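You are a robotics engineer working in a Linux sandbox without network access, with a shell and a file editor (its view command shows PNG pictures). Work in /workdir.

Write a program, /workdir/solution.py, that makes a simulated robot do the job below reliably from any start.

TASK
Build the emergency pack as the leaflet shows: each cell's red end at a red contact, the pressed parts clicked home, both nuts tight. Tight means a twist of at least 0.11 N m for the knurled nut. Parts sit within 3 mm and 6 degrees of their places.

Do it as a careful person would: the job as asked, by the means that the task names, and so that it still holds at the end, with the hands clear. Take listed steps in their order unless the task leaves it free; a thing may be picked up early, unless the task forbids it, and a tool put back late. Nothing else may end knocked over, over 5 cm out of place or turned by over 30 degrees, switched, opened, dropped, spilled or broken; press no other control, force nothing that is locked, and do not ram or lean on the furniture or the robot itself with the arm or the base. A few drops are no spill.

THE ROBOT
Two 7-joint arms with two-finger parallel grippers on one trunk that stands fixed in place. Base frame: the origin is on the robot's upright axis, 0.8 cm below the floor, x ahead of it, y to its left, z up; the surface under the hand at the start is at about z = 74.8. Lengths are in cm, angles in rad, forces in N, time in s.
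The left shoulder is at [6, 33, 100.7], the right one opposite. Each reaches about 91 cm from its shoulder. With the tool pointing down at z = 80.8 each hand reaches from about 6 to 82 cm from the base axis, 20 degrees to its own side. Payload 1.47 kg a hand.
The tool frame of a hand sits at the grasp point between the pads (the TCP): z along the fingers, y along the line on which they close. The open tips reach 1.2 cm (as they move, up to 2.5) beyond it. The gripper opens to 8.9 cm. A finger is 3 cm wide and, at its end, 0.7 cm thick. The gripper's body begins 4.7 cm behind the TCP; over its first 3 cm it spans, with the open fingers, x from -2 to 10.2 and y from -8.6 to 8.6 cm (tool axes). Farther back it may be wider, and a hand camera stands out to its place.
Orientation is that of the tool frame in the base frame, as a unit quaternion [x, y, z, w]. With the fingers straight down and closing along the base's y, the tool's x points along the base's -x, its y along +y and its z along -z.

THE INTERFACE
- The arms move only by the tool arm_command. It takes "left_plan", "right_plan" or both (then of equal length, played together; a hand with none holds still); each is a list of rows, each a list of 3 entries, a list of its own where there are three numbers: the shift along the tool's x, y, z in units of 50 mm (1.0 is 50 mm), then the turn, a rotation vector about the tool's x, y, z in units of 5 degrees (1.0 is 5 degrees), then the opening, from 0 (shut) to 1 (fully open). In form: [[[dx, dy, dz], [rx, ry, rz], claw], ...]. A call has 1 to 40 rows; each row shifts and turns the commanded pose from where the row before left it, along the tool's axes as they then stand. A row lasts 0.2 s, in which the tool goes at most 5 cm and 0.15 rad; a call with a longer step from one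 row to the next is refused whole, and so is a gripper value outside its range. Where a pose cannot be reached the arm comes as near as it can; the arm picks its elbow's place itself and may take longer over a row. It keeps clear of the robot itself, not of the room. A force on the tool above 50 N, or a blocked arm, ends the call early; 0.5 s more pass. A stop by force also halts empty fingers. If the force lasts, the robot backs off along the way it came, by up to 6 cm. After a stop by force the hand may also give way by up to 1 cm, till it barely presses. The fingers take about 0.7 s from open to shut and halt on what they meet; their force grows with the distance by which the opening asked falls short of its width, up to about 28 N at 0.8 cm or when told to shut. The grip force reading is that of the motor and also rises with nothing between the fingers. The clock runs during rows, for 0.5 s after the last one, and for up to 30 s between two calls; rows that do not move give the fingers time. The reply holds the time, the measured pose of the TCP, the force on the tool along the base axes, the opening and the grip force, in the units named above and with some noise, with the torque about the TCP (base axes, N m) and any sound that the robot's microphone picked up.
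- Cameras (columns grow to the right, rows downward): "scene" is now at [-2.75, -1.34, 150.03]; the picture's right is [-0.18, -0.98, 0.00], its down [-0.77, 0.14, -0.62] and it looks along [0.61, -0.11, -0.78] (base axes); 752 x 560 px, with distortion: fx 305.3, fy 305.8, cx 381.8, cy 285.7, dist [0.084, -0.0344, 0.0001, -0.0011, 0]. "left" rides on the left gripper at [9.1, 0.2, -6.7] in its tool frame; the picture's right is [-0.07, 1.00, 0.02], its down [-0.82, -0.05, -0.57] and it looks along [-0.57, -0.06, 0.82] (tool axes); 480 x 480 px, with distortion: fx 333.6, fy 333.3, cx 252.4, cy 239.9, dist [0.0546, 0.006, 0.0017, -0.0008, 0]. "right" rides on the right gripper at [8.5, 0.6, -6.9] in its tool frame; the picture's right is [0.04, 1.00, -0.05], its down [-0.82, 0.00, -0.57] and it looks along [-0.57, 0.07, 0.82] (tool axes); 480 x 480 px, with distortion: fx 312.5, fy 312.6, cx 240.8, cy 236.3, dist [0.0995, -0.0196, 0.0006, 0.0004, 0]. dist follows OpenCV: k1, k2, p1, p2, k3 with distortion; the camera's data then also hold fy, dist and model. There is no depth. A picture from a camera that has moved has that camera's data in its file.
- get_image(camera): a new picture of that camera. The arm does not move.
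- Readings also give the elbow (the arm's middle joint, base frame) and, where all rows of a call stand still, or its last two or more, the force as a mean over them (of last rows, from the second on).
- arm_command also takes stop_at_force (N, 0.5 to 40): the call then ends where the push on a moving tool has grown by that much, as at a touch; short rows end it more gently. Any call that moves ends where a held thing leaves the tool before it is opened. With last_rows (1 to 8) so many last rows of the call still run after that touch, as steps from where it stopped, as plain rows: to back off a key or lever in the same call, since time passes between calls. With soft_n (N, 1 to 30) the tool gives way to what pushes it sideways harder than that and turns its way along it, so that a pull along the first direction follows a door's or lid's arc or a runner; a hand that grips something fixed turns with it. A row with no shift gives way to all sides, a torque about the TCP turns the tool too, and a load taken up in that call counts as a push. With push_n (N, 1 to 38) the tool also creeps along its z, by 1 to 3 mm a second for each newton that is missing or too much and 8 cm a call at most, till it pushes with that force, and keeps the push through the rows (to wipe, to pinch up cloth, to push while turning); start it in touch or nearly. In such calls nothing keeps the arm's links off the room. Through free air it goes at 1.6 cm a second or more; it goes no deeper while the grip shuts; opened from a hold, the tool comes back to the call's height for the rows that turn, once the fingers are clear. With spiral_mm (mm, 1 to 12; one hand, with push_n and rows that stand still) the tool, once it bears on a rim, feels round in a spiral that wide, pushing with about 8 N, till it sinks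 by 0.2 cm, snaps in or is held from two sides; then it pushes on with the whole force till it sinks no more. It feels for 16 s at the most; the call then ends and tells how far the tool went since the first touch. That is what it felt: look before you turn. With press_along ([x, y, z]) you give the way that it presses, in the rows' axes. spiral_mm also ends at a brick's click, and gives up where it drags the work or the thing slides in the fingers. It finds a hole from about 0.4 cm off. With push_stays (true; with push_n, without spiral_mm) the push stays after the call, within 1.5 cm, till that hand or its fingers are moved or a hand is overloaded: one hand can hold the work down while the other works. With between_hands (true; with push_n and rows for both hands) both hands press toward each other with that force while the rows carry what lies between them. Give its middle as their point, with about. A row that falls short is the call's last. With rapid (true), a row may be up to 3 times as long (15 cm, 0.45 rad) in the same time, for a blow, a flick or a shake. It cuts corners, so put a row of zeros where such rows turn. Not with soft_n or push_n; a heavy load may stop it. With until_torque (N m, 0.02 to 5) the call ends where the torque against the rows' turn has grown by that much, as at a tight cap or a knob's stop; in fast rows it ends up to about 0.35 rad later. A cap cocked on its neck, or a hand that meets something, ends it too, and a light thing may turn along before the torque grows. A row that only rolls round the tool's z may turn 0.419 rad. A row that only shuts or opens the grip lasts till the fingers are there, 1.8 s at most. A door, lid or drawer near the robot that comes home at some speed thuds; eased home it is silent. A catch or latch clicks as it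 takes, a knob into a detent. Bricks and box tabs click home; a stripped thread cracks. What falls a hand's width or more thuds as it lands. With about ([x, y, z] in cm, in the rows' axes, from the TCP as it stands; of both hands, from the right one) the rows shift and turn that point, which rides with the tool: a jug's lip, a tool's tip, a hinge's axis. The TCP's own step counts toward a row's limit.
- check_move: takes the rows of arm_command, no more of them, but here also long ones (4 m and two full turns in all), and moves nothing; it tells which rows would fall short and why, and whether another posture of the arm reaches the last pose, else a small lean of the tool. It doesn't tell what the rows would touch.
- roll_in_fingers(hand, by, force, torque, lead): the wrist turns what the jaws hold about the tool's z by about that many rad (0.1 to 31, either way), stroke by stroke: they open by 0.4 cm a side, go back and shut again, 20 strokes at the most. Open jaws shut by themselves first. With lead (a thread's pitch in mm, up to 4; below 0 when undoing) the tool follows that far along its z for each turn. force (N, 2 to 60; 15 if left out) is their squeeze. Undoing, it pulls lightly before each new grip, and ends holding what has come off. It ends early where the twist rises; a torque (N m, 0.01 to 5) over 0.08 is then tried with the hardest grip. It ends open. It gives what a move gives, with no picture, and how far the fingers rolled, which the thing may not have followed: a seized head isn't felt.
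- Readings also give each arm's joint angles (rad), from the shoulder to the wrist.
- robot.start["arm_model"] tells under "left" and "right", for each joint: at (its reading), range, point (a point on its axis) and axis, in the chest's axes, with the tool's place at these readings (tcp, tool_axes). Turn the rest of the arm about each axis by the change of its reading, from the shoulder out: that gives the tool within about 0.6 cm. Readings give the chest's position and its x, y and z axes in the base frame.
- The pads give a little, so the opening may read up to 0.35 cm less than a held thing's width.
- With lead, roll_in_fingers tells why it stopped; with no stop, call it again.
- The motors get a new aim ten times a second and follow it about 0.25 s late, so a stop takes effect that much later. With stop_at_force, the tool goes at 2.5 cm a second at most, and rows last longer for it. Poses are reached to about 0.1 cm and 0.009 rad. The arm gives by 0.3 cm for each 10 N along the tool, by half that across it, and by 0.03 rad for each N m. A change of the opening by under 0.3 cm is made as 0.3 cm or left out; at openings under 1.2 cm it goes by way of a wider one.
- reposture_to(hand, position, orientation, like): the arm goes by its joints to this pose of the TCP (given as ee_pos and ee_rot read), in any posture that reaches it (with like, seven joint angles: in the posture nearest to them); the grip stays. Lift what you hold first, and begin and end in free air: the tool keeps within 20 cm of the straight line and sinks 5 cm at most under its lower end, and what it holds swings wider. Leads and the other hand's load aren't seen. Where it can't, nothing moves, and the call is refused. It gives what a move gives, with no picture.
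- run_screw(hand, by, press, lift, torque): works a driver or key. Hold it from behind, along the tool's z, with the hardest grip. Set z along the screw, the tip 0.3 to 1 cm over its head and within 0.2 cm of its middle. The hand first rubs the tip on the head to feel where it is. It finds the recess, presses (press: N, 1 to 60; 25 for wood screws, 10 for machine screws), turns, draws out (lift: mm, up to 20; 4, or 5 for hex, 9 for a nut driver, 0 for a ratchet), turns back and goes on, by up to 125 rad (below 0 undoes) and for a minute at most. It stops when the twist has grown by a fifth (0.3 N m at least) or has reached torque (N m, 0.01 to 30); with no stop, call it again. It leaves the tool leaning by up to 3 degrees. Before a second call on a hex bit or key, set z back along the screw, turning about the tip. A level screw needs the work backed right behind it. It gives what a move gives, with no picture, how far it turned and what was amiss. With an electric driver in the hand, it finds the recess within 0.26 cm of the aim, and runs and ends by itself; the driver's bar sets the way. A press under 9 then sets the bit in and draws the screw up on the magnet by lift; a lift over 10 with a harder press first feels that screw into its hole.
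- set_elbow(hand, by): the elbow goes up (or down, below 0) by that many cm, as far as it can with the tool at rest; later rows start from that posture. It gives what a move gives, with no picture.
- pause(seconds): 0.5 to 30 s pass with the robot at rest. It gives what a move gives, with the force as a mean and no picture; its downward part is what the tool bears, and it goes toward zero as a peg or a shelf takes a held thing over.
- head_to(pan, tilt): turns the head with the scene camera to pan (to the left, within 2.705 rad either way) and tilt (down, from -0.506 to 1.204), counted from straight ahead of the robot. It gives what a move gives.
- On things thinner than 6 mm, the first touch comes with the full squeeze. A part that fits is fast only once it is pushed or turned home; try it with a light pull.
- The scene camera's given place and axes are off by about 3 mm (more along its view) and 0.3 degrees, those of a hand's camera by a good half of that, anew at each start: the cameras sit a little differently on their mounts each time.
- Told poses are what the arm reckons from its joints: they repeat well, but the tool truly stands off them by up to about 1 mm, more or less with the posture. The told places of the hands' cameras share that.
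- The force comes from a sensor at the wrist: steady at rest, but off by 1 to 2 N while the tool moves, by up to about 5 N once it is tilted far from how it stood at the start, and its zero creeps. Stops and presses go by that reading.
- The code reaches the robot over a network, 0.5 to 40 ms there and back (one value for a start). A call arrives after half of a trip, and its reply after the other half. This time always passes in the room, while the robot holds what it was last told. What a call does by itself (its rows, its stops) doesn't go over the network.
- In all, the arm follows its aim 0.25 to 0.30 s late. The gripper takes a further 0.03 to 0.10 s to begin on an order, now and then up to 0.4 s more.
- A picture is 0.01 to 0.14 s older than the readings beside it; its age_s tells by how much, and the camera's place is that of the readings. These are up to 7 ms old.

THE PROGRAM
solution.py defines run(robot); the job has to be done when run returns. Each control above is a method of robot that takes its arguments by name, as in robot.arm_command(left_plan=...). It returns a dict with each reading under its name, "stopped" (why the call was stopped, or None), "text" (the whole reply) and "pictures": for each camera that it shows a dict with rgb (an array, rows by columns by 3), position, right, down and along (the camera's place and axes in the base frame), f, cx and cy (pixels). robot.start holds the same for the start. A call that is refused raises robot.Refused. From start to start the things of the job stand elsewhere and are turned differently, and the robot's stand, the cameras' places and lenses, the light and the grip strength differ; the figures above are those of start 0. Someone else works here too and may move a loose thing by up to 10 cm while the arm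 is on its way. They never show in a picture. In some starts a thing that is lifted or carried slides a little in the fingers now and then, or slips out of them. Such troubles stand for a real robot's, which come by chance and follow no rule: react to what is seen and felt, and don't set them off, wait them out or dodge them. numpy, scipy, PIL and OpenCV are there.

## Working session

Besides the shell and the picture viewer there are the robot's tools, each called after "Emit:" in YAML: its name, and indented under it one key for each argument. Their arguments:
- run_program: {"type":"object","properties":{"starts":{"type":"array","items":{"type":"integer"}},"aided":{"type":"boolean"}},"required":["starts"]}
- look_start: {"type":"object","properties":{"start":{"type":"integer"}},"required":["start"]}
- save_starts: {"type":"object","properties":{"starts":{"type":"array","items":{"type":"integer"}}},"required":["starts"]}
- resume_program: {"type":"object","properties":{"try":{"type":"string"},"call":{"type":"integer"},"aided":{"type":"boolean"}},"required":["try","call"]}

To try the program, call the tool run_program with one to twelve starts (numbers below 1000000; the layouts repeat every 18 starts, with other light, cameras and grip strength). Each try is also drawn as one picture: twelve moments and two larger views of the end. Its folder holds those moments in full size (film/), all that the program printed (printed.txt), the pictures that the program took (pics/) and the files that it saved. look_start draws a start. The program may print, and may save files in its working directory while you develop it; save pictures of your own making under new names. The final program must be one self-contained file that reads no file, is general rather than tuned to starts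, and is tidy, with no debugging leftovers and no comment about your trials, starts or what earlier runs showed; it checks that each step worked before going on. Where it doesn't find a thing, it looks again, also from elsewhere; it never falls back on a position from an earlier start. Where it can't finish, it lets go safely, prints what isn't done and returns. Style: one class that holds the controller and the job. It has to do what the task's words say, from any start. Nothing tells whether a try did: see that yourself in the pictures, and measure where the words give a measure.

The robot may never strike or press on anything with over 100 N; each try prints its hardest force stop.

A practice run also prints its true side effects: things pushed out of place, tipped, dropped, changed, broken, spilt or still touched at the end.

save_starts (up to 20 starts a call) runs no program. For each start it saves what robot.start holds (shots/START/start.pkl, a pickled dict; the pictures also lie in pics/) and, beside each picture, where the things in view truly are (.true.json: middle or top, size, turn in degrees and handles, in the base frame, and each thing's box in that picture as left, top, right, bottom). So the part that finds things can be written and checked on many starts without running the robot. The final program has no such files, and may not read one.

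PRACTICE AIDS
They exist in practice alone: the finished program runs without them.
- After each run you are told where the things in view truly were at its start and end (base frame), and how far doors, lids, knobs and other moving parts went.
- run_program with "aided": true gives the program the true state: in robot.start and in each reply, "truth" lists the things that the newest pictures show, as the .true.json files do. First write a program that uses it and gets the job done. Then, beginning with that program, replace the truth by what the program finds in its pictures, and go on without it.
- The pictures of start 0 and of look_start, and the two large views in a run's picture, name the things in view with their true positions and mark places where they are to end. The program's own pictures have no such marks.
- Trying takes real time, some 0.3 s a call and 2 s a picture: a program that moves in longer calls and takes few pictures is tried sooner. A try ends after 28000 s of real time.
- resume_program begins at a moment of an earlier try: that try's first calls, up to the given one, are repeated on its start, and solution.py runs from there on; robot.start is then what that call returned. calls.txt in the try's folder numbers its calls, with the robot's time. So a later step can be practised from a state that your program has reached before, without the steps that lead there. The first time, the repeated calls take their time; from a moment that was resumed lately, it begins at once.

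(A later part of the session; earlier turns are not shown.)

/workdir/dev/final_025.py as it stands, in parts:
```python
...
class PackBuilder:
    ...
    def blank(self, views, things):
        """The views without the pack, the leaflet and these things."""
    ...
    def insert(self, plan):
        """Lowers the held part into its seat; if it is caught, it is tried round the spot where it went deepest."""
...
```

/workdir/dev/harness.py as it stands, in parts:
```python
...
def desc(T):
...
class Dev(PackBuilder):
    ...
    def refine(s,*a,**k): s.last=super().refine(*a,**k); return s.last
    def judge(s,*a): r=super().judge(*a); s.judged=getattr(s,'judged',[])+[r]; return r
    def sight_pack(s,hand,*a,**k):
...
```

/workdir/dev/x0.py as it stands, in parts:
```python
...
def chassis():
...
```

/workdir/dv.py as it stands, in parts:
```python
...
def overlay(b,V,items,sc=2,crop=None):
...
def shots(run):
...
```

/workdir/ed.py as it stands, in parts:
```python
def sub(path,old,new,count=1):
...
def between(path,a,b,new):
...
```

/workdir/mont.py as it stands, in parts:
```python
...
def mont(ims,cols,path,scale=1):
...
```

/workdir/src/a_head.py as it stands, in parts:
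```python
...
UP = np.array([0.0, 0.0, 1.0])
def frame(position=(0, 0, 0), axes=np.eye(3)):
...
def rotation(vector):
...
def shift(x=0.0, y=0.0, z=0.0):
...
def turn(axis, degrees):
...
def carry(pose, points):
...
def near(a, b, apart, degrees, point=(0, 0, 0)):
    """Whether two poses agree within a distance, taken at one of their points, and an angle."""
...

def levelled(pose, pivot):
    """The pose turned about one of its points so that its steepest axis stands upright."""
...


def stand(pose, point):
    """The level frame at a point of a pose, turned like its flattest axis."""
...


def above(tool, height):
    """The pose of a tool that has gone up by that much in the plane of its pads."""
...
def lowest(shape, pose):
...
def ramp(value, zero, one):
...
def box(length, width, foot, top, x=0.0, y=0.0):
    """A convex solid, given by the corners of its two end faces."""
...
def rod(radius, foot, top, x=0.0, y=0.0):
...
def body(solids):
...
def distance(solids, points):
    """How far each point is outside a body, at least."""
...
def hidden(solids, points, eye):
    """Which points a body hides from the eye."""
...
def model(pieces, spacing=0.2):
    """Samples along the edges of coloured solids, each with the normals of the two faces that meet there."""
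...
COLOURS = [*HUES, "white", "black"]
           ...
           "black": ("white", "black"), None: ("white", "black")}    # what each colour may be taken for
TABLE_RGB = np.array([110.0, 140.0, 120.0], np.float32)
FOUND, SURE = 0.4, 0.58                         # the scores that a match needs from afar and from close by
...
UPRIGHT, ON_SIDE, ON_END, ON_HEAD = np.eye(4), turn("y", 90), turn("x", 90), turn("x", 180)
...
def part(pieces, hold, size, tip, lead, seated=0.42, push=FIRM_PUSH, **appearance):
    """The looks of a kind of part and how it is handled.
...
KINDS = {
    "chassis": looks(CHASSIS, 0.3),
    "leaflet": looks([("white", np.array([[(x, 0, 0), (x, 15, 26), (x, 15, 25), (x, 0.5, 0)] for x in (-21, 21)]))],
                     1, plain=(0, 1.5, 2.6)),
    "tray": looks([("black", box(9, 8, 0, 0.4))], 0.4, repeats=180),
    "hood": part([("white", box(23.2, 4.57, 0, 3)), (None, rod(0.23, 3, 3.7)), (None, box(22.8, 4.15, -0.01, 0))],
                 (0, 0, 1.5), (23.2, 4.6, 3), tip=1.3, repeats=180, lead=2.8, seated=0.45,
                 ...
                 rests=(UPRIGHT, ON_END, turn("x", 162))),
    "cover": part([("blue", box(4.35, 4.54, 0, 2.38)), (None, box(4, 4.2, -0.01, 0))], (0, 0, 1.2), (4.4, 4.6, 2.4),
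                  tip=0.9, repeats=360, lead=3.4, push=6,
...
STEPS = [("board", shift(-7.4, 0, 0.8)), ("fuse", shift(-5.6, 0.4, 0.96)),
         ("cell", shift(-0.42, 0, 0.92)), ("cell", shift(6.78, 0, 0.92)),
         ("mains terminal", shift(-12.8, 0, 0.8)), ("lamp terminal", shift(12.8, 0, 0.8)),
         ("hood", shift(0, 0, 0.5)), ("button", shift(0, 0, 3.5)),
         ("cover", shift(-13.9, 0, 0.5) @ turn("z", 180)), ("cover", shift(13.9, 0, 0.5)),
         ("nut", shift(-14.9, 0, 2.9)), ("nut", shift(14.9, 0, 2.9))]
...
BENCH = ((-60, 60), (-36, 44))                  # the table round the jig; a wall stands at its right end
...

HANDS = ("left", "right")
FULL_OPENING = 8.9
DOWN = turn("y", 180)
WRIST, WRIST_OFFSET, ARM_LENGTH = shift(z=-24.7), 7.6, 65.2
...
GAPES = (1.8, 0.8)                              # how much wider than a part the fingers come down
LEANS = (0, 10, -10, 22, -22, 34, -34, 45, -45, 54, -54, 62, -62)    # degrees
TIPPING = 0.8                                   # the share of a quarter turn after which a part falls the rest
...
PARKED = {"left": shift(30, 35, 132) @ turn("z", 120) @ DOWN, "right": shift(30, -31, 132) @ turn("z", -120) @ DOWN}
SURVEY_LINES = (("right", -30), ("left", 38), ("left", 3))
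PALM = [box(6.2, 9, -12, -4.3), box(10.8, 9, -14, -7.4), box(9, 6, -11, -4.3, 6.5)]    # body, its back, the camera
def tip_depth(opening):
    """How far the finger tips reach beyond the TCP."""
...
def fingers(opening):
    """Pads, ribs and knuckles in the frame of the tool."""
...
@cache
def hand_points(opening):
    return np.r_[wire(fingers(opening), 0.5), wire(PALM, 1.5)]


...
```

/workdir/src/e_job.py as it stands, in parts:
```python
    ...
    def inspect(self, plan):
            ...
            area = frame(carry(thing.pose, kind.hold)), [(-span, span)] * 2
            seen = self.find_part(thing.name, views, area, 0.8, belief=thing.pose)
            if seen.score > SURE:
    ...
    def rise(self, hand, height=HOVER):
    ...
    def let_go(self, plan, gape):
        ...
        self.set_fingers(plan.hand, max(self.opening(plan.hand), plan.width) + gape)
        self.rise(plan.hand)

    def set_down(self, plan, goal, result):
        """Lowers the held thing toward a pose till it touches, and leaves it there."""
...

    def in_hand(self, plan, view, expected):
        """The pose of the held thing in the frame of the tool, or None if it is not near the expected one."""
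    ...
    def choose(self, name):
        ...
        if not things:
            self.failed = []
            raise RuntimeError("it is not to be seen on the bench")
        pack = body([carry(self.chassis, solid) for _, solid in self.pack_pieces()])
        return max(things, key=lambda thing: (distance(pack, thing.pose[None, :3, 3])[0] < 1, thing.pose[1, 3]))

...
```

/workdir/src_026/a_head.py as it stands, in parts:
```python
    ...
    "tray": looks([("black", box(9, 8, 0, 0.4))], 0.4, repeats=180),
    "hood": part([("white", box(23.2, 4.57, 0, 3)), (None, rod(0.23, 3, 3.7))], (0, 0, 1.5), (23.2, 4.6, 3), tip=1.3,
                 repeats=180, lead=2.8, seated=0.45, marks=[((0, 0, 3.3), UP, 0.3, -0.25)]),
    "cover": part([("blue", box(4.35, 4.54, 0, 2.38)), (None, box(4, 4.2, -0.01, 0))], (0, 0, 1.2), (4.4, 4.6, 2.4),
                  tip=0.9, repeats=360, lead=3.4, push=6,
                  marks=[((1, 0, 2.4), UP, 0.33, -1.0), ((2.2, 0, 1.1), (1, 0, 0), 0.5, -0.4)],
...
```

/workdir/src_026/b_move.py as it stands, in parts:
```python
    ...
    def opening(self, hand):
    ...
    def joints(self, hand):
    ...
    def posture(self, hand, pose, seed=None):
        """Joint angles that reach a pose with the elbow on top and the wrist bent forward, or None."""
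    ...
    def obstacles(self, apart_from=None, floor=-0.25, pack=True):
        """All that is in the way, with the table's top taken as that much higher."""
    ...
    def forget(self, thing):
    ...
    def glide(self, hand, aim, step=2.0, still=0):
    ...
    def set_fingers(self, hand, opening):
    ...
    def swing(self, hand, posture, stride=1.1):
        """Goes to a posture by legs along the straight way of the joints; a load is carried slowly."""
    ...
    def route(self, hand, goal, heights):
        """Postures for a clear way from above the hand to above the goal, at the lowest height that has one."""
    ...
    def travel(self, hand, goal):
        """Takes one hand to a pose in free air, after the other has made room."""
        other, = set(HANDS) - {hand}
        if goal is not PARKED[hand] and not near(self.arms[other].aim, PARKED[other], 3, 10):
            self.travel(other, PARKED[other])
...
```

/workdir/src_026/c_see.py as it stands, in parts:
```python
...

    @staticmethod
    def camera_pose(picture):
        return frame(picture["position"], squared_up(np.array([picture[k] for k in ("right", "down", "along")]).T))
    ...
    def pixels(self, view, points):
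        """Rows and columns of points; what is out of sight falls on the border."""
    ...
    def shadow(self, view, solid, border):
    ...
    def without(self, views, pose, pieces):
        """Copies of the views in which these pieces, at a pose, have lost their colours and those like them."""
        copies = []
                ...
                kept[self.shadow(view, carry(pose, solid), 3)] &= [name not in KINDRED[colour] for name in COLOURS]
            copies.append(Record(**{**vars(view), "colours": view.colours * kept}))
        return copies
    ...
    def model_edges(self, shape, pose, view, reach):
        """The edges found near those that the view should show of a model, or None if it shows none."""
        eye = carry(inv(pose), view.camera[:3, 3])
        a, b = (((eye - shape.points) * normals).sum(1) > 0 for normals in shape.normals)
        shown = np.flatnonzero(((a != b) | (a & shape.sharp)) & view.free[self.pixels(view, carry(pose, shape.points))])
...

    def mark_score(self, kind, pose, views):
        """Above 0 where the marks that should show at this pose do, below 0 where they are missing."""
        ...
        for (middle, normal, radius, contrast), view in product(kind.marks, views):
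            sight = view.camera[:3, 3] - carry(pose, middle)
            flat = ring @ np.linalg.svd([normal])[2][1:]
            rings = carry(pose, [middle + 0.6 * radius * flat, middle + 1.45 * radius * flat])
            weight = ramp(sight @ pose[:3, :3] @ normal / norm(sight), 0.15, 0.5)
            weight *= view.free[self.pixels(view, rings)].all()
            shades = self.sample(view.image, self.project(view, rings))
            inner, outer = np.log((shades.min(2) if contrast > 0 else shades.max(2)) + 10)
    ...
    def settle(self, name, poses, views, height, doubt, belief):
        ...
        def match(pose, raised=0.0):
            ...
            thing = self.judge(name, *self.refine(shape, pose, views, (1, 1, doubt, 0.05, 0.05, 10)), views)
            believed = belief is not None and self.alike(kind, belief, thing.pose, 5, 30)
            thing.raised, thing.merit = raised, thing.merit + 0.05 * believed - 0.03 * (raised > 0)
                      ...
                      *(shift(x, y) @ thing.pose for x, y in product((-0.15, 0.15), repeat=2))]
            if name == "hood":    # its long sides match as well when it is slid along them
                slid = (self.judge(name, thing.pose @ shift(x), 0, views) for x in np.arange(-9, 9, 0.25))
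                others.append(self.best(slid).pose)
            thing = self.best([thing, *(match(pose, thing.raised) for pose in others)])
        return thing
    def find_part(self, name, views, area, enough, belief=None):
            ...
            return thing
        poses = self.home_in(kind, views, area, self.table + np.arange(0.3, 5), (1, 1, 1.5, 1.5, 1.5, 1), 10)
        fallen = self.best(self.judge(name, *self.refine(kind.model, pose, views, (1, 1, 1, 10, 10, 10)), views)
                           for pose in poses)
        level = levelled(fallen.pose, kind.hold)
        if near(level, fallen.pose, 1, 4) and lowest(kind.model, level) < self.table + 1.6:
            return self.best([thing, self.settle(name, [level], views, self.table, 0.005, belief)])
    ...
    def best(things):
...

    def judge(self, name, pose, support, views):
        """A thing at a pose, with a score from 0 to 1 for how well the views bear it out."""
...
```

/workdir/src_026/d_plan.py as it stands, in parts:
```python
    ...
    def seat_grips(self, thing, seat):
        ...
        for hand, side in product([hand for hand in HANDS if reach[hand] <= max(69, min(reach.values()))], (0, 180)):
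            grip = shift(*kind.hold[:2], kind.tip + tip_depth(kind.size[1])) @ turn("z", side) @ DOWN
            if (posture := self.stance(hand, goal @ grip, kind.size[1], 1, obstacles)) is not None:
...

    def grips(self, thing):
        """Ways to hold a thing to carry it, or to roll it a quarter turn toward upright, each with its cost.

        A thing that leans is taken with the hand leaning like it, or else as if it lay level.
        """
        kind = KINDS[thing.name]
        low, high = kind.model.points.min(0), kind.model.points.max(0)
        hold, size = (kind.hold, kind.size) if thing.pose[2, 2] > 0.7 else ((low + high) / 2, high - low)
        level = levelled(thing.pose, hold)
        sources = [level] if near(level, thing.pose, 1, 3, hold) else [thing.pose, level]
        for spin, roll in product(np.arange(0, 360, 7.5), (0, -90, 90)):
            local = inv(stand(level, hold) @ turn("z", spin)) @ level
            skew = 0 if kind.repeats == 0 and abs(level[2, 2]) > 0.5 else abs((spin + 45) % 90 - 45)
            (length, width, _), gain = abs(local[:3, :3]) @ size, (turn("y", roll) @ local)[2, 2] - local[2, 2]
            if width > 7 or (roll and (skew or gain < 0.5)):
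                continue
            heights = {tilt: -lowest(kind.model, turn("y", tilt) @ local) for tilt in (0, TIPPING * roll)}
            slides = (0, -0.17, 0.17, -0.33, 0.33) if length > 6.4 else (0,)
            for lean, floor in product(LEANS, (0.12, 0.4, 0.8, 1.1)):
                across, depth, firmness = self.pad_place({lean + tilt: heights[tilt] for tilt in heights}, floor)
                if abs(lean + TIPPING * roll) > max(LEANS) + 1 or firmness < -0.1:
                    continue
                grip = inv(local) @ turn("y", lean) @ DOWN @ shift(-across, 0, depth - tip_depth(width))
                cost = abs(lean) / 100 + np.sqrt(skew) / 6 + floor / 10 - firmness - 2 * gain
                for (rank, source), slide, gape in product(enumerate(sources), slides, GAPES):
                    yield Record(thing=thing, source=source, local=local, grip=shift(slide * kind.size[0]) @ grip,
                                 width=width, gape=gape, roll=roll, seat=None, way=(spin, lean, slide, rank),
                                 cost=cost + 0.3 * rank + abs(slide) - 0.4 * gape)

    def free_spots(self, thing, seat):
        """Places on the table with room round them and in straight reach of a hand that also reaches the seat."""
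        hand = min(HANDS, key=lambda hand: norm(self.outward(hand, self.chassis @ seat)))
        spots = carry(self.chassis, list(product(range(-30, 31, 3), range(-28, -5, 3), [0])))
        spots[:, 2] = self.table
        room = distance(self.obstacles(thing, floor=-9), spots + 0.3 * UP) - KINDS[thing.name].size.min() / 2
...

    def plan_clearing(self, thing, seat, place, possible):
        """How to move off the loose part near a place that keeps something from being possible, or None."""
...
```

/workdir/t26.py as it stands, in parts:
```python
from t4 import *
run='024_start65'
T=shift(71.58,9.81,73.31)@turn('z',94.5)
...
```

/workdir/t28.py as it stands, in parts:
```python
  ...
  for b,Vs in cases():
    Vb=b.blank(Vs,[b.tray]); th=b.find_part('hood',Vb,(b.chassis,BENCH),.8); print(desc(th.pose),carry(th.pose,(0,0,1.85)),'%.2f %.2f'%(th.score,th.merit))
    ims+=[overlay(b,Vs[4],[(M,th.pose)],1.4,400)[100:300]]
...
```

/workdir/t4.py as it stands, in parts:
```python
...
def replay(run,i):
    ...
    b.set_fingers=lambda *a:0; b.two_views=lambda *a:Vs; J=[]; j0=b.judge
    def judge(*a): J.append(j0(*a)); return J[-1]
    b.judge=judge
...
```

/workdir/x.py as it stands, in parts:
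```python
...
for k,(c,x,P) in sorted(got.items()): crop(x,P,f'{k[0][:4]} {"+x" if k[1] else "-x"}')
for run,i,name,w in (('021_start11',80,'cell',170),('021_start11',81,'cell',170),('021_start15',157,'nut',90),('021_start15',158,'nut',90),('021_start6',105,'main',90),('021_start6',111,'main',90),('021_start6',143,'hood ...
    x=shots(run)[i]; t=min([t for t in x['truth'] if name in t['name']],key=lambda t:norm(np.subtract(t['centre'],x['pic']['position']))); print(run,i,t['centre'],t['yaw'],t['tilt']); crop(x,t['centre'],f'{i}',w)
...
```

View /workdir/v/a.png

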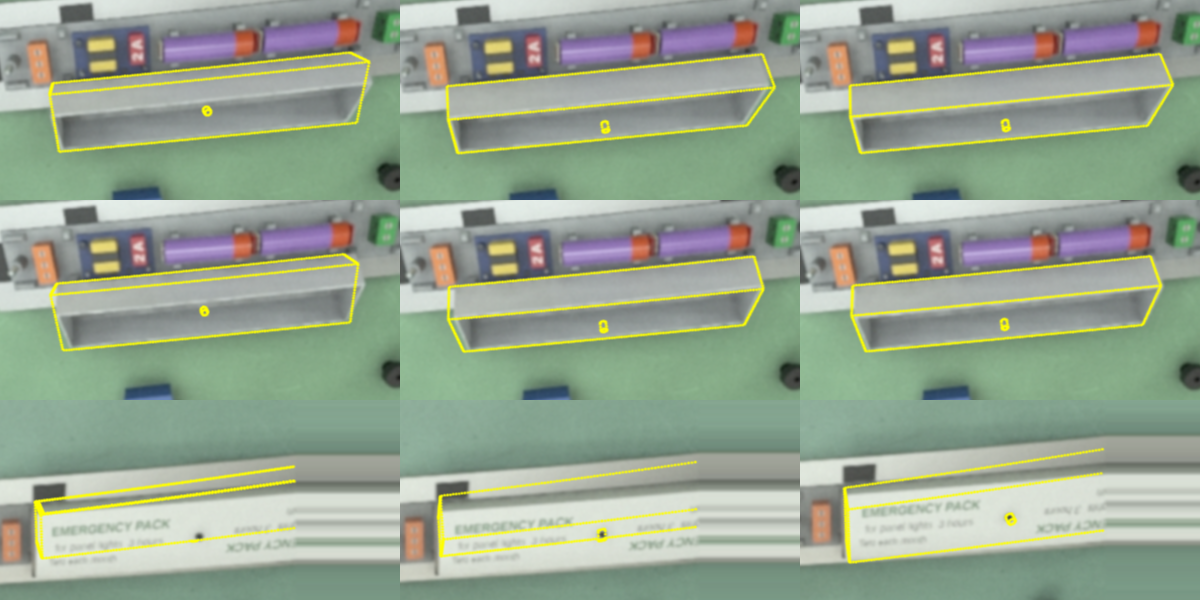

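```bash
cd /workdir && export OMP_NUM_THREADS=1; cat > /tmp/e.py <<'E'
import sys; sys.path.insert(0,'/workdir')
from ed import *
between('a_head.py','    "hood": part(','    "cover": part(','''    "hood": part([("white", box(23.2, 4.57, 0, 3)), (None, rod(0.23, 3, 3.7))], (0, 0, 1.5), (23.2, 4.6, 3), tip=1.3,
                 repeats=180, lead=2.8, seated=0.45, rests=(UPRIGHT, ON_END, turn("x", 162)),
                 marks=[((0, 0, 3.3), UP, 0.3, -0.25), *[((0, 0, 3.4), (0, y, 0), 0.25, -0.25) for y in (-1, 1)]]),
''')
sub('c_see.py','''            weight *= view.free[self.pixels(view, rings)].all()
''','''            covered = hidden(kind.model.body, np.add([middle], 0.5 * np.array(normal)), eye)[0]
            weight *= view.free[self.pixels(view, rings)].all() and not covered
''')
sub('c_see.py','''            sight = view.camera[:3, 3] - carry(pose, middle)
''','''            eye = carry(inv(pose), view.camera[:3, 3])
''')
sub('c_see.py','ramp(sight @ pose[:3, :3] @ normal / norm(sight), 0.15, 0.5)','ramp((eye - middle) @ normal / norm(eye - middle), 0.15, 0.5)')
sub('c_see.py','"colours": view.colours * kept}','"colours": np.where(kept, view.colours, np.int8(UNKNOWN))}')
sub('c_see.py','in which these pieces, at a pose, have lost their colours and those like them.','in which the colours of these pieces, and those like them, are unknown at a pose.')
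sub('a_head.py','TABLE_RGB =','UNKNOWN = -1                                    # in a colour map: the pixel tells nothing\nTABLE_RGB =')
sub('c_see.py','''    def mark_score(''','''    def area_score(self, shape, pose, views):
        """How well the patch of a model's main colour and its main solid overlap, from 0 to 1."""
        (colour, solid), shared, whole = shape.pieces[0], 0, 200
        for view in views:
            shares = view.colours[..., COLOURS.index(colour)]
            known = view.free & (shares != UNKNOWN)
            inside, around = (self.shadow(view, carry(pose, solid), border) & known for border in (1, 20))
            shared += shares[inside].sum() / 100
            whole += inside.sum() + shares[around & ~inside].sum() / 100
        return shared / whole

    def mark_score(''')
between('c_see.py','    def judge(self',None,'''    def judge(self, name, pose, support, views, by_area=False):
        """A thing at a pose, with a score from 0 to 1 for how well the views bear it out."""
        shape, marks = KINDS[name].model, self.mark_score(KINDS[name], pose, views)
        fit = self.area_score(shape, pose, views) if by_area else self.outline_scores(shape, pose[None], views, 0.22)[0]
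        score = (fit + support) / 2
        return Record(name=name, pose=pose, score=score, merit=score + 0.2 * marks + 0.04 * pose[2, 2], close_looks=0)
''')
sub('c_see.py','''        level = levelled(fallen.pose, kind.hold)
''','''        if name == "hood":
            return self.trace(name, [thing.pose, fallen.pose, *([] if belief is None else [belief])], views)
        level = levelled(fallen.pose, kind.hold)
''')
sub('c_see.py','''    @staticmethod
    def lookalikes(''','''    def trace(self, name, poses, views):
        """The best match round these poses for a long thing whose outline is lost against the jig of its colour."""
        kind = KINDS[name]

        def match(pose):
            pose = shift(z=max(self.table - lowest(kind.model, pose), 0)) @ pose
            fit = self.refine(kind.model, pose, views, (1, 1, 1, 10, 10, 10), reaches=(9, 6, 4, 3, 2, 2))
            return self.judge(name, *fit, views, by_area=True)

        things = [match(pose) for pose in poses]
        for spread in np.geomspace(1.5, 0.25, 600):
            things = sorted(things, key=lambda thing: -thing.merit)[:int(12 * spread)]
            move, twist = self.random.normal(size=(2, 3)) * spread * [(1.5, 1, 1), (0.3, 0.03, 0.03)]
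            change = frame(move, rotation(twist)) @ turn("x", self.random.choice((0, 0, 0, 90, 180, 270)))
            things.append(match(self.random.choice(things).pose @ frame(kind.hold) @ change @ frame(-kind.hold)))
        return self.best(things)

    @staticmethod
    def lookalikes(''')
E
python3 /tmp/e.py; cat > t29.py <<'E'
from t28 import *
import t4
ims=[]
for b,Vs in cases():
    t0=time.time(); Vb=b.blank(Vs,[b.tray]); th=b.find_part('hood',Vb,(b.chassis,BENCH),.8); print(desc(th.pose),carry(th.pose,(0,0,1.85)),'%.2f %.2f %.0fs'%(th.score,th.merit,time.time()-t0))
    ims+=[overlay(b,Vs[4],[(M,th.pose)],1,300)]
for run,i in [('021_start6',170),('021_start6',184),('021_start6',202),('024_start65',77),('024_start65',87)]:
    t0=time.time(); b,Vs,th,m,lead=t4.replay(run,i); print(run,i,desc(th.pose),m and '%.2f %.2f'%(m.score,m.merit),t4.truth_of(shots(run)[i],'hood',th.pose)[1],'%.0fs'%(time.time()-t0)); ims+=[overlay(b,Vs[-1],[(M,th.pose)],.625)]
mont(ims,4,'v/a.png')
E
python3 t29.py
```

```text
(55.80,-1.08,77.47 yaw 90.2 tilt 145) [56.86 -1.06 75.95] 0.88 0.84 33s
(55.76,-1.09,77.30 yaw 90.6 tilt 145) [56.8  -1.08 75.77] 0.85 0.82 36s
[([58.8, -7.4, 78.1], 89.0, 2)]
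(59.68,-7.18,78.89 yaw -86.4 tilt 14) [59.67 -6.72 80.68] 0.70 0.90 28sTraceback (most recent call last):
  File "/workdir/t29.py", line 8, in <module>
    t0=time.time(); b,Vs,th,m,lead=t4.replay(run,i); print(run,i,desc(th.pose),m and '%.2f %.2f'%(m.score,m.merit),t4.truth_of(shots(run)[i],'hood',th.pose)[1],'%.0fs'%(time.time()-t0)); ims+=[overlay(b,Vs[-1],[(M,th.pose)],.625)]
                                   ~~~~~~~~~^^^^^^^
  File "/workdir/t4.py", line 14, in replay
    try: b.inspect(Record(thing=th,source=np.eye(4),grip=np.eye(4),hand=x['hand'],width=1,gape=1))
         ~~~~~~~~~^^^^^^^^^^^^^^^^^^^^^^^^^^^^^^^^^^^^^^^^^^^^^^^^^^^^^^^^^^^^^^^^^^^^^^^^^^^^^^^^
  File "<string>", line 1155, in inspect
  File "<string>", line 854, in find_part
  File "<string>", line 871, in trace
  File "<string>", line 869, in match
TypeError: replay.<locals>.judge() got an unexpected keyword argument 'by_area'
```

View /workdir/v/a.png

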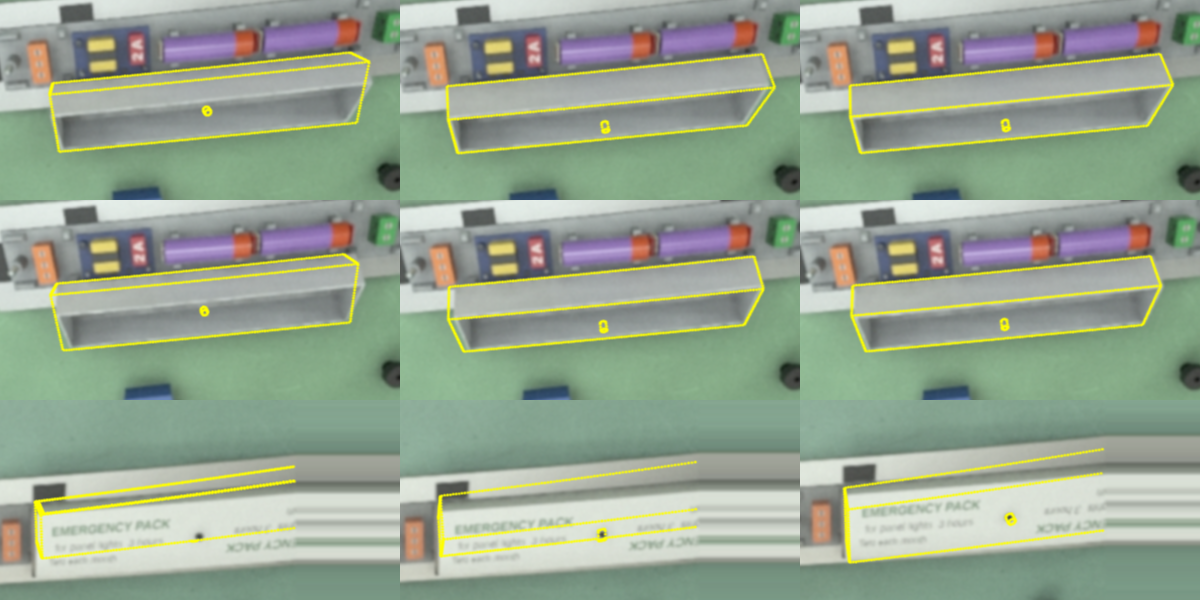

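```bash
cd /workdir && export OMP_NUM_THREADS=1 && cat > /tmp/e.py <<'E'
import sys; sys.path.insert(0,'/workdir')
from ed import *
sub('/workdir/t4.py','def judge(*a): J.append(j0(*a))','def judge(*a,**k): J.append(j0(*a,**k))')
sub('/workdir/dev/harness.py','def judge(s,*a): r=super().judge(*a)','def judge(s,*a,**k): r=super().judge(*a,**k)')
sub('e_job.py','belief=thing.pose','belief=thing')
sub('c_see.py','belief is not None and self.alike(kind, belief, thing.pose, 5, 30)','belief is not None and self.alike(kind, belief.pose, thing.pose, 5, 30)')
between('c_see.py','''        if name == "hood":
            return self.trace''','''    @staticmethod
    def lookalikes(''','''        if name == "hood":
            fallen = self.trace([thing, fallen, belief or thing], views, ground)
        level = levelled(fallen.pose, kind.hold)
        if near(level, fallen.pose, 1, min(4, 25 / kind.size[0])) and lowest(kind.model, level) < self.table + 1.6:
            return self.best([thing, self.settle(name, [level], views, self.table, 0.005, belief)])
        borne = abs(distance(ground, carry(fallen.pose, kind.model.points)).min()) < 0.6
        return fallen if borne and fallen.score > thing.score + 0.1 else thing

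    def trace(self, things, views, ground):
        """The best match round these for a long thing whose outline is lost against the jig, which has its colour."""
        name, kind = things[0].name, KINDS[things[0].name]

        def gap(pose):
            return distance(ground, carry(pose, kind.model.points[:200])).min()

        def match(pose):
            pose, support = self.refine(kind.model, shift(z=-gap(pose)) @ pose, views, (1, 1, 1, 10, 10, 10),
                                        reaches=(9, 6, 4, 3, 2, 2))
            thing = self.judge(name, pose, support, views, by_area=True)
            thing.merit -= 0.3 * ramp(abs(gap(pose)), 0.2, 0.8)
            return thing

        things = [match(thing.pose) for thing in things]
        for spread in np.geomspace(1.5, 0.25, 600):
            things = sorted(things, key=lambda thing: -thing.merit)[:int(12 * spread)]
            move, twist = self.random.normal(size=(2, 3)) * spread * [(1.5, 1, 1), (0.3, 0.04, 0.04)]
            change = frame(move, rotation(twist)) @ turn("x", self.random.choice((0, 0, 0, 90, 180, 270)))
            things.append(match(self.random.choice(things).pose @ frame(kind.hold) @ change @ frame(-kind.hold)))
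        return self.best(things)

''')
sub('c_see.py','''        poses = self.home_in(kind, views, area, self.table + np''','''        ground = self.obstacles(belief, floor=0)
        poses = self.home_in(kind, views, area, self.table + np''')
sub('c_see.py','''            fallen = self.trace([thing, fallen, belief or thing], views, ground)
''','''            return self.trace([thing, fallen, belief or thing], views, ground)
''')
sub('c_see.py','min(4, 25 / kind.size[0])','4')
E
python3 /tmp/e.py; python3 t29.py
```

```text
(55.80,-1.08,77.46 yaw 90.2 tilt 145) [56.85 -1.06 75.94] 0.88 0.84 33s
(55.75,-1.08,77.26 yaw 90.6 tilt 146) [56.79 -1.08 75.74] 0.85 0.82 37s
[([58.8, -7.4, 78.1], 89.0, 2)]
(59.15,-7.40,76.35 yaw -91.1 tilt 3) [59.07 -7.43 78.2 ] 0.87 1.08 28s
021_start6 170 (54.42,2.37,79.39 yaw 94.9 tilt 77) 0.74 0.92 [ 0.77 -0.04  0.63] 14s
021_start6 184 (55.51,2.71,78.39 yaw 96.9 tilt 163) 0.93 0.89 [0.17 0.05 0.59] 14s
021_start6 202 (54.90,3.41,78.69 yaw 96.9 tilt 169) 0.93 0.89 [0.3  0.85 0.82] 13s
024_start65 77 (71.20,9.72,73.64 yaw 94.5 tilt 8) 0.94 1.15 None 15s
024_start65 87 (71.15,9.79,73.63 yaw 94.4 tilt 8) 0.91 1.13 None 15s
```

View /workdir/v/a.png

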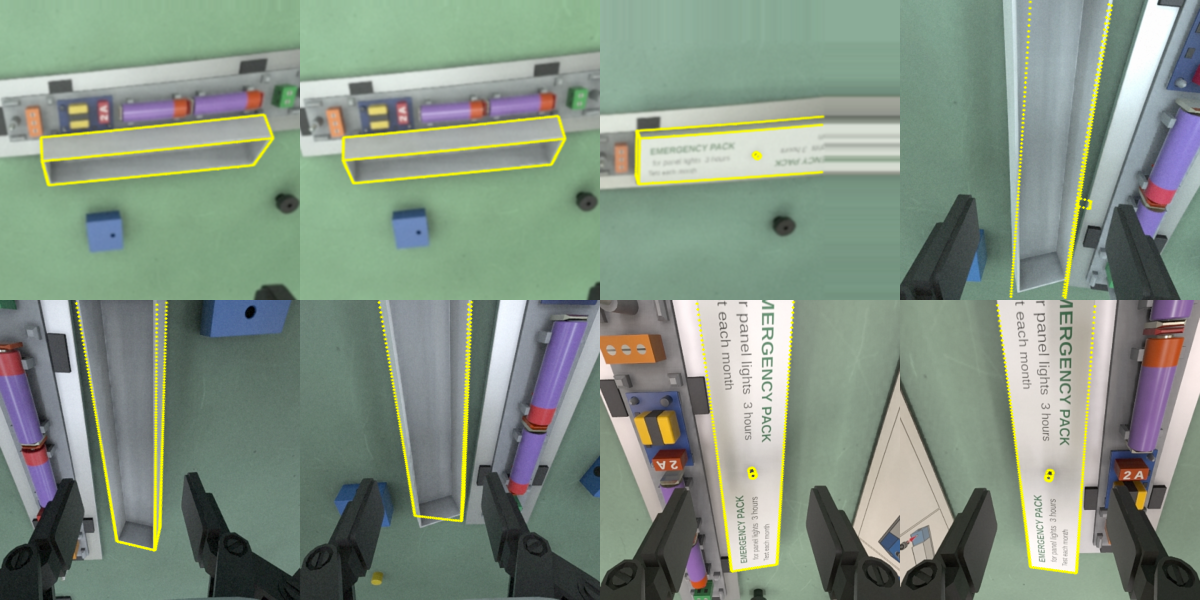

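```bash
cd /workdir && export OMP_NUM_THREADS=1 && cat > /tmp/e.py <<'E'
import sys; sys.path.insert(0,'/workdir')
from ed import *
sub('c_see.py','thing.merit -= 0.3 * ramp(abs(gap(pose)), 0.2, 0.8)','thing.merit += thing.score - 1 - 0.5 * ramp(abs(gap(pose)), 0.2, 0.8)')
sub('a_head.py','(0, y, 0), 0.25, -0.25)','(0, y, 0), 0.25, -0.4)')
sub('a_head.py','''HANDS = ("left", "right")
''','''HANDS = ("left", "right")
OTHER = {"left": "right", "right": "left"}
''')
sub('a_head.py','''SURVEY_LINES =''','''MEETING, WITHDRAWN = shift(45, 0, 96), shift(z=-9)    # where the hands meet, and how far back each of them waits
SURVEY_LINES =''')
sub('b_move.py','''        other, = set(HANDS) - {hand}
''','''        other = OTHER[hand]
''')
sub('a_head.py','''@cache
def hand_points''','''def top_grip(kind, yaw):
    """The pose of the tool in the frame of a part that it holds from above."""
    return shift(*kind.hold[:2], kind.tip + tip_depth(kind.size[1])) @ turn("z", yaw) @ DOWN


@cache
def hand_points''')
sub('d_plan.py','''grip = shift(*kind.hold[:2], kind.tip + tip_depth(kind.size[1])) @ turn("z", side) @ DOWN''','grip = top_grip(kind, side)')
sub('d_plan.py','(roll and (skew or gain < 0.5))','(roll and (skew or gain < 0.5 or self.needs_relay(thing)))')
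sub('d_plan.py','''slides = (0, -0.17, 0.17, -0.33, 0.33) if length > 6.4 else (0,)''','''slides = (0, -0.17, 0.17, -0.33, 0.33)[self.needs_relay(thing):] if length > 6.4 else (0,)''')
sub('d_plan.py','(0.12, 0.4, 0.8, 1.1))','(0.12, 0.4, 0.8, 1.1, 1.5, 1.9))')
sub('d_plan.py','''    def grips(self''','''    @staticmethod
    def needs_relay(thing):
        """Whether a thing lies overturned and is too long for one hand to tip it upright."""
        return bool(KINDS[thing.name].size[0] > FULL_OPENING and thing.pose[2, 2] < 0.7)

    def grips(self''')
sub('d_plan.py','''    def plan_clearing(''','''    def plan_relay(self, plan, seat):
        """How the other hand can take the held thing over by its top, in the air, and stand it on a free spot."""
        thing, kind, hand, relays = plan.thing, KINDS[plan.thing.name], OTHER[plan.hand], []
        slide = np.copysign(3, -carry(plan.grip, UP * tip_depth(plan.width))[0])
        giver = body([carry(plan.grip, solid) for solid in fingers(plan.width + GAPES[0]) + PALM])
        for side, pitch, roll in product((0, 180), range(0, 360, 45), range(0, 360, 30)):
            relay = Record(thing=thing, hand=hand, grip=shift(slide) @ top_grip(kind, side), width=kind.size[1],
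                           meeting=MEETING @ turn("y", pitch) @ turn("x", roll), local=frame(-kind.hold), roll=0)
            tools = {move.hand: relay.meeting @ move.grip for move in (plan, relay)}
            facing = min(tools["right"][1, 2], -tools["left"][1, 2])
            if facing > 0.2 and distance(giver, carry(relay.grip, hand_points(FULL_OPENING))).min() > 1:
                postures = [self.posture(h, tools[h] @ back) for back in (np.eye(4), WITHDRAWN) for h in tools]
                if all(posture is not None for posture in postures):
                    relay.start, relay.cost = postures[1], abs(postures[0] - self.joints(plan.hand)).max() - 9 * facing
                    relays.append(relay)
        for relay, spot in product(sorted(relays, key=lambda relay: relay.cost), self.free_spots(thing, seat)[:25]):
            if self.plan_landing(relay, relay.start, spot, self.obstacles(thing)):
                relay.source = relay.goal
                return relay
        raise RuntimeError("the hands cannot meet to turn it over")

    def plan_clearing(''')
sub('e_job.py','''    def in_hand(''','''    def hand_over(self, plan, relay):
        """Passes the held thing to the other hand."""
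        tool = relay.meeting @ relay.grip
        self.set_fingers(relay.hand, FULL_OPENING)
        self.travel(plan.hand, relay.meeting @ plan.grip)
        self.swing(relay.hand, self.posture(relay.hand, tool @ WITHDRAWN))
        self.glide(relay.hand, tool, step=0.7)
        self.set_fingers(relay.hand, 0)
        keeper, leaver = (relay, plan) if abs(self.opening(relay.hand) - relay.width) < 0.4 else (plan, relay)
        self.arms[keeper.hand].load, self.arms[leaver.hand].load = keeper, None
        self.set_fingers(leaver.hand, leaver.width + GAPES[0])
        self.glide(leaver.hand, self.arms[leaver.hand].aim @ WITHDRAWN, step=0.7)
        self.swing(leaver.hand, self.posture(leaver.hand, PARKED[leaver.hand]))
        if keeper is plan:
            raise RuntimeError("the other hand did not get hold of it")

    def in_hand(''')
sub('e_job.py','''                    self.rise(plan.hand)
                    self.set_down(plan, plan.goal, plan.result)
''','''                    self.put_aside(plan, seat)
''')
sub('e_job.py','''    def in_hand(''','''    def put_aside(self, plan, seat):
        """Carries the thing just gripped to a free spot."""
        self.rise(plan.hand)
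        if self.needs_relay(plan.thing):
            relay = self.plan_relay(plan, seat)
            self.hand_over(plan, relay)
            plan = relay
        self.set_down(plan, plan.goal, plan.result)

    def in_hand(''')
E
python3 /tmp/e.py; cat > t30.py <<'E'
from t27 import *
K=KINDS['hood']; seat=STEPS[6][1]; b=load(); base=list(b.loose)
def rest(x,y,yaw,roll): return b.resting(K,shift(x,y)@turn('z',yaw)@turn('x',roll)@frame(-K.hold))
P=[shift(55.78,-1.08,77.35)@turn('z',90.4)@turn('x',145),b.chassis@shift(.6,0,2.8)@turn('x',3),rest(53,0,90,90),rest(53,0,80,-162),rest(69,0,90,162),rest(69,0,90,-162),rest(70,0,90,90),rest(74,3,95,-90),rest(74,3,95,162),rest(42,-8,10,162),rest(42,-8,10,90),b.chassis@turn('z',180)@inv(b.chassis)@shift(55.78,-1.08,77.35)@turn('z',90.4)@turn('x',145)]
for T in P:
    for h in HANDS: b.arms[h].aim=PARKED[h]; b.readings[h+'_joint angles']=b.posture(h,PARKED[h]); b.arms[h].load=None
    th=Record(name='hood',pose=T,score=1,merit=1,close_looks=0); b.loose=base+[th]; t0=time.time()
    try:
        p=b.plan(th,seat); print(desc(T),p.thing.name,p.hand,np.array(p.way),p.gape,'%.0fs'%(time.time()-t0),end=' ')
        if p.thing is th and b.needs_relay(th):
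            a=b.arms[p.hand]; a.aim=above(p.source@p.grip,5); b.readings[p.hand+'_joint angles']=b.posture(p.hand,a.aim); a.load=p
            r=b.plan_relay(p,seat); print('| x',r.meeting[:3,0],b.posture(p.hand,r.meeting@p.grip)[3:],r.start[3:],len(b.route(p.hand,r.meeting@p.grip,(11,15,21,29))),end=' ')
            a=b.arms[r.hand]; a.aim=r.meeting@r.grip; a.load=r; b.readings[r.hand+'_joint angles']=r.start; print(len(b.route(r.hand,above(r.goal@r.grip,5),(11,15,21,29))),end='')
        print()
    except RuntimeError as e: print(desc(T),'FAIL',e)
E
python3 t30.py
```

```text
(55.78,-1.08,77.35 yaw 90.4 tilt 145) hood right [180.     0.    -0.17   0.  ] 1.8 1s | x [-1.  0. -0.] [2.23 1.75 1.46 2.14] [ 2.49  1.7   1.5  -1.07] 4 4
(60.83,-2.32,76.93 yaw -90.0 tilt 3) hood right [0. 0. 0. 0.] 1.8 0s 
(51.50,0.00,75.81 yaw 90.0 tilt 90) hood right [ 0.    0.   -0.17  0.  ] 1.8 0s | x [0.71 0.   0.71] [1.33 1.5  2.43 1.22] [ 1.85  1.53  2.03 -1.83] 2 2
(53.46,-0.08,77.11 yaw 80.0 tilt 162) hood right [ 0.    0.   -0.33  0.  ] 1.8 1s | x [0.71 0.   0.71] [2.51 1.82 1.48 1.12] [2.33 1.68 1.5  1.38] 2 4
(68.54,0.00,77.11 yaw 90.0 tilt 162) hood right [ 0.    0.   -0.17  1.  ] 1.8 1s | x [-0.  0.  1.] [2.35 1.78 1.47 0.44] [2.4  1.68 1.49 0.6 ] 4 4
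(69.46,-0.00,77.11 yaw 90.0 tilt 162) hood right [ 0.    0.   -0.17  1.  ] 1.8 0s | x [-0.  0.  1.] [2.35 1.78 1.47 0.44] [2.4  1.68 1.49 0.6 ] 4 4
(68.50,0.00,75.81 yaw 90.0 tilt 90) hood right [ 0.    0.   -0.17  0.  ] 1.8 0s | x [0.71 0.   0.71] [1.33 1.5  2.43 1.22] [ 1.85  1.53  2.03 -1.83] 2 2
(75.49,3.13,75.81 yaw 95.0 tilt 90) hood left [ 0.   10.    0.17  0.  ] 1.8 1s (75.49,3.13,75.81 yaw 95.0 tilt 90) FAIL the hands cannot meet to turn it over
(73.54,2.96,77.11 yaw 95.0 tilt 162) hood left [ 0.    0.   -0.17  0.  ] 1.8 0s | x [-1.  0. -0.] [ 2.23  1.75  1.45 -1.  ] [ 2.49  1.7   1.5  -1.07] 4 4
(41.92,-7.54,77.11 yaw 10.0 tilt 162) hood right [ 0.    0.   -0.17  0.  ] 1.8 0s | x [-1.  0. -0.] [ 2.23  1.75  1.45 -1.  ] [ 2.49  1.7   1.5  -1.07] 4 4
(41.74,-6.52,75.81 yaw 10.0 tilt 90) hood right [ 0.    0.   -0.17  0.  ] 1.8 0s | x [-0.71  0.    0.71] [1.87 1.19 1.45 0.13] [ 1.58  0.74  1.72 -2.7 ] 4 2
(65.87,-2.36,77.35 yaw -89.6 tilt 145) FAIL no hand can take it where it lies
```

```bash
cd /workdir && export OMP_NUM_THREADS=1 && cat > /tmp/e.py <<'E'
import sys; sys.path.insert(0,'/workdir')
from ed import *
between('d_plan.py','    def grips(self','    def free_spots(','''    def grips(self, thing):
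        """Ways to hold a thing to carry it, or to roll it a quarter turn toward upright, each with its cost.

        A thing that leans is taken with the hand leaning like it, or else less, so that the pads straighten it.
        """
        kind, relayed = KINDS[thing.name], self.needs_relay(thing)
        low, high = kind.model.points.min(0), kind.model.points.max(0)
        hold, size = (kind.hold, kind.size) if thing.pose[2, 2] > 0.7 else ((low + high) / 2, high - low)
        level = levelled(thing.pose, hold)
        sources = [level] if near(level, thing.pose, 1, 3, hold) else [thing.pose, level]
        floors, least = (0.12, 0.4, 0.8, 1.1), -0.1
        if relayed:
            sources.insert(1, levelled(thing.pose, hold, 0.5))
            floors, least = (1.1, 1.7, 2.2, 2.7), -1
        for spin, roll in product(np.arange(0, 360, 7.5), (0,) if relayed else (0, -90, 90)):
            local = inv(stand(level, hold) @ turn("z", spin)) @ level
            skew = 0 if kind.repeats == 0 and abs(level[2, 2]) > 0.5 else abs((spin + 45) % 90 - 45)
            (length, width, _), gain = abs(local[:3, :3]) @ size, (turn("y", roll) @ local)[2, 2] - local[2, 2]
            if width > 7 or (roll and gain < 0.5) or (skew and (roll or relayed)):
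                continue
            heights = {tilt: -lowest(kind.model, turn("y", tilt) @ local) for tilt in (0, TIPPING * roll)}
            slides = (0, -0.17, 0.17, -0.33, 0.33)[relayed:] if length > 6.4 else (0,)
            for lean, floor in product(LEANS, floors):
                across, depth, firmness = self.pad_place({lean + tilt: heights[tilt] for tilt in heights}, floor)
                if abs(lean + TIPPING * roll) > max(LEANS) + 1 or firmness < least:
                    continue
                grip = inv(local) @ turn("y", lean) @ DOWN @ shift(-across, 0, depth - tip_depth(width))
                cost = abs(lean) / 100 + np.sqrt(skew) / 6 + floor / 10 - firmness - 2 * gain
                for (rank, source), slide, gape in product(enumerate(sources), slides, GAPES):
                    yield Record(thing=thing, source=source, local=local, grip=shift(slide * kind.size[0]) @ grip,
                                 width=width, gape=gape, roll=roll, seat=None, way=(spin, lean, slide, rank),
                                 cost=cost + 0.3 * rank + abs(slide) - 0.4 * gape)

''')
between('a_head.py','def levelled(','def stand(','''def levelled(pose, pivot, share=1.0):
    """The pose turned about one of its points so that its steepest axis stands upright, or a share of that way."""
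    steepest = pose[:3, abs(pose[2, :3]).argmax()]
    across = np.cross(steepest * np.sign(steepest[2]), UP)
    axes = rotation(share * across * np.arcsin(norm(across)) / (norm(across) + 1e-12)) @ pose[:3, :3]
    return frame(carry(pose, pivot), axes) @ frame(-pivot)


''')
between('d_plan.py','    def plan_relay(','    def plan_clearing(','''    def plan_relay(self, plan, seat):
        """How the other hand can take the held thing over by its top, in the air, and stand it on a free spot."""
        thing, kind, relays = plan.thing, KINDS[plan.thing.name], []
        giver = body([carry(plan.grip, solid) for solid in fingers(plan.width + GAPES[0]) + PALM])
        grips = [shift(x) @ top_grip(kind, yaw) for x in (-7, -3, 3, 7) for yaw in (0, 180)]
        grips = [grip for grip in grips if distance(giver, carry(grip, hand_points(FULL_OPENING))).min() > 2]
        for grip, pitch, roll in product(grips, range(0, 360, 45), range(0, 360, 30)):
            meeting = MEETING @ turn("y", pitch) @ turn("x", roll)
            tools = {plan.hand: meeting @ plan.grip, OTHER[plan.hand]: meeting @ grip}
            if (facing := min(tools["right"][1, 2], -tools["left"][1, 2])) > 0.2:
                postures = [self.posture(hand, tools[hand] @ back) for back in (np.eye(4), WITHDRAWN) for hand in tools]
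                if all(posture is not None for posture in postures):
                    cost = abs(postures[0] - self.joints(plan.hand)).max() + abs(grip[0, 3]) - 9 * facing
                    relays.append(Record(thing=thing, hand=OTHER[plan.hand], grip=grip, width=kind.size[1], roll=0,
                                         local=frame(-kind.hold), meeting=meeting, start=postures[1], cost=cost))
        for relay, spot in product(sorted(relays, key=lambda relay: relay.cost), self.free_spots(thing, seat)[:25]):
            if self.plan_landing(relay, relay.start, spot, self.obstacles(thing)):
                relay.source = relay.goal
                return relay
        raise RuntimeError("the hands cannot meet to turn it over")

''')
sub('e_job.py','''            relay = self.plan_relay(plan, seat)
''','''            plan.source = plan.goal    # where it is left if the hands fail to pass it on
            relay = self.plan_relay(plan, seat)
''')
# a doubtful match that no hand can take is passed over next time
sub('d_plan.py','''            self.failed = []
            self.forget(thing)
''','''            self.failed = []
            self.misleading += [thing] * bool(thing.score < SURE)
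            self.forget(thing)
''')
E
python3 /tmp/e.py; sed -i 's/b.loose=base+\[th\];/b.loose=base+[th]; b.misleading=[];/' t30.py; python3 t30.py | cut -c1-150; grep -n "failed\|misleading" src/*.py
```

```text
(55.78,-1.08,77.35 yaw 90.4 tilt 145) hood right [180.     0.    -0.17   0.  ] 0.8 1s | x [-1.  0. -0.] [2.23 1.75 1.45 2.14] [ 2.49  1.7   1.5  -1.07
(60.83,-2.32,76.93 yaw -90.0 tilt 3) hood right [0. 0. 0. 0.] 1.8 0s 
(51.50,0.00,75.81 yaw 90.0 tilt 90) hood right [ 0.    0.   -0.17  0.  ] 1.8 0s | x [0.71 0.   0.71] [1.33 1.5  2.43 1.22] [ 1.76  1.57  2.03 -1.73] 2
(53.46,-0.08,77.11 yaw 80.0 tilt 162) hood right [ 0.   10.   -0.17  0.  ] 1.8 0s | x [1. 0. 0.] [2.37 1.61 1.55 2.11] [2.29 1.67 1.51 2.13] 2 4
(68.54,0.00,77.11 yaw 90.0 tilt 162) hood right [ 0.    0.   -0.17  1.  ] 1.8 1s | x [-0.  0.  1.] [2.35 1.78 1.47 0.44] [2.4  1.68 1.49 0.6 ] 4 4
(69.46,-0.00,77.11 yaw 90.0 tilt 162) hood right [180.    45.    -0.17   0.  ] 1.8 0s | x [0.71 0.   0.71] [ 2.65  2.66  2.19 -2.25] [2.33 1.68 1.5  1
(68.50,0.00,75.81 yaw 90.0 tilt 90) hood right [ 0.    0.   -0.17  0.  ] 1.8 0s | x [0.71 0.   0.71] [1.33 1.5  2.43 1.22] [ 1.76  1.57  2.03 -1.73] 2
(75.49,3.13,75.81 yaw 95.0 tilt 90) hood left [ 0.   10.    0.17  0.  ] 1.8 0s (75.49,3.13,75.81 yaw 95.0 tilt 90) FAIL the hands cannot meet to turn 
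(73.54,2.96,77.11 yaw 95.0 tilt 162) hood left [ 0.    0.   -0.17  0.  ] 1.8 0s | x [-1.  0. -0.] [ 2.23  1.75  1.45 -1.  ] [ 2.49  1.7   1.5  -1.07] 
(41.92,-7.54,77.11 yaw 10.0 tilt 162) hood right [ 0.    0.   -0.17  0.  ] 1.8 0s | x [-1.  0. -0.] [ 2.23  1.75  1.45 -1.  ] [ 2.49  1.7   1.5  -1.07
(41.74,-6.52,75.81 yaw 10.0 tilt 90) hood right [ 0.    0.   -0.17  0.  ] 1.8 0s | x [-0.71  0.    0.71] [1.87 1.19 1.45 0.13] [ 1.66  0.75  1.73 -2.6
(65.87,-2.36,77.35 yaw -89.6 tilt 145) hood right [180.   -22.     0.17   1.  ] 1.8 2s | x [ 0.  0. -1.] [2.26 1.84 1.9  0.26] [ 2.4   1.68  1.49 -2.5
src/b_move.py:8:        self.loose, self.mounted, self.failed = [], [], []
src/d_plan.py:11:    def failed_twice(self, hand, tool):
src/d_plan.py:13:        return sum(plan.hand == hand and near(plan.source @ plan.grip, tool, 3, 20) for plan in self.failed) > 1
src/d_plan.py:33:            if start is not None and not self.failed_twice(hand, source @ grip):
src/d_plan.py:111:            if way in ruled_out or self.failed_twice(plan.hand, tool) or self.posture(plan.hand, tool) is None:
src/d_plan.py:174:            self.failed = []
src/d_plan.py:175:            self.misleading += [thing] * bool(thing.score < SURE)
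src/e_job.py:63:        misleading = [plan.thing for plan in self.failed if plan.thing.score < SURE]
src/e_job.py:64:        views, self.loose = self.blank(views, [self.tray, *misleading]), []
src/e_job.py:295:            self.failed = []
src/e_job.py:315:            self.failed.append(plan)
src/e_job.py:337:                self.failed = []
```

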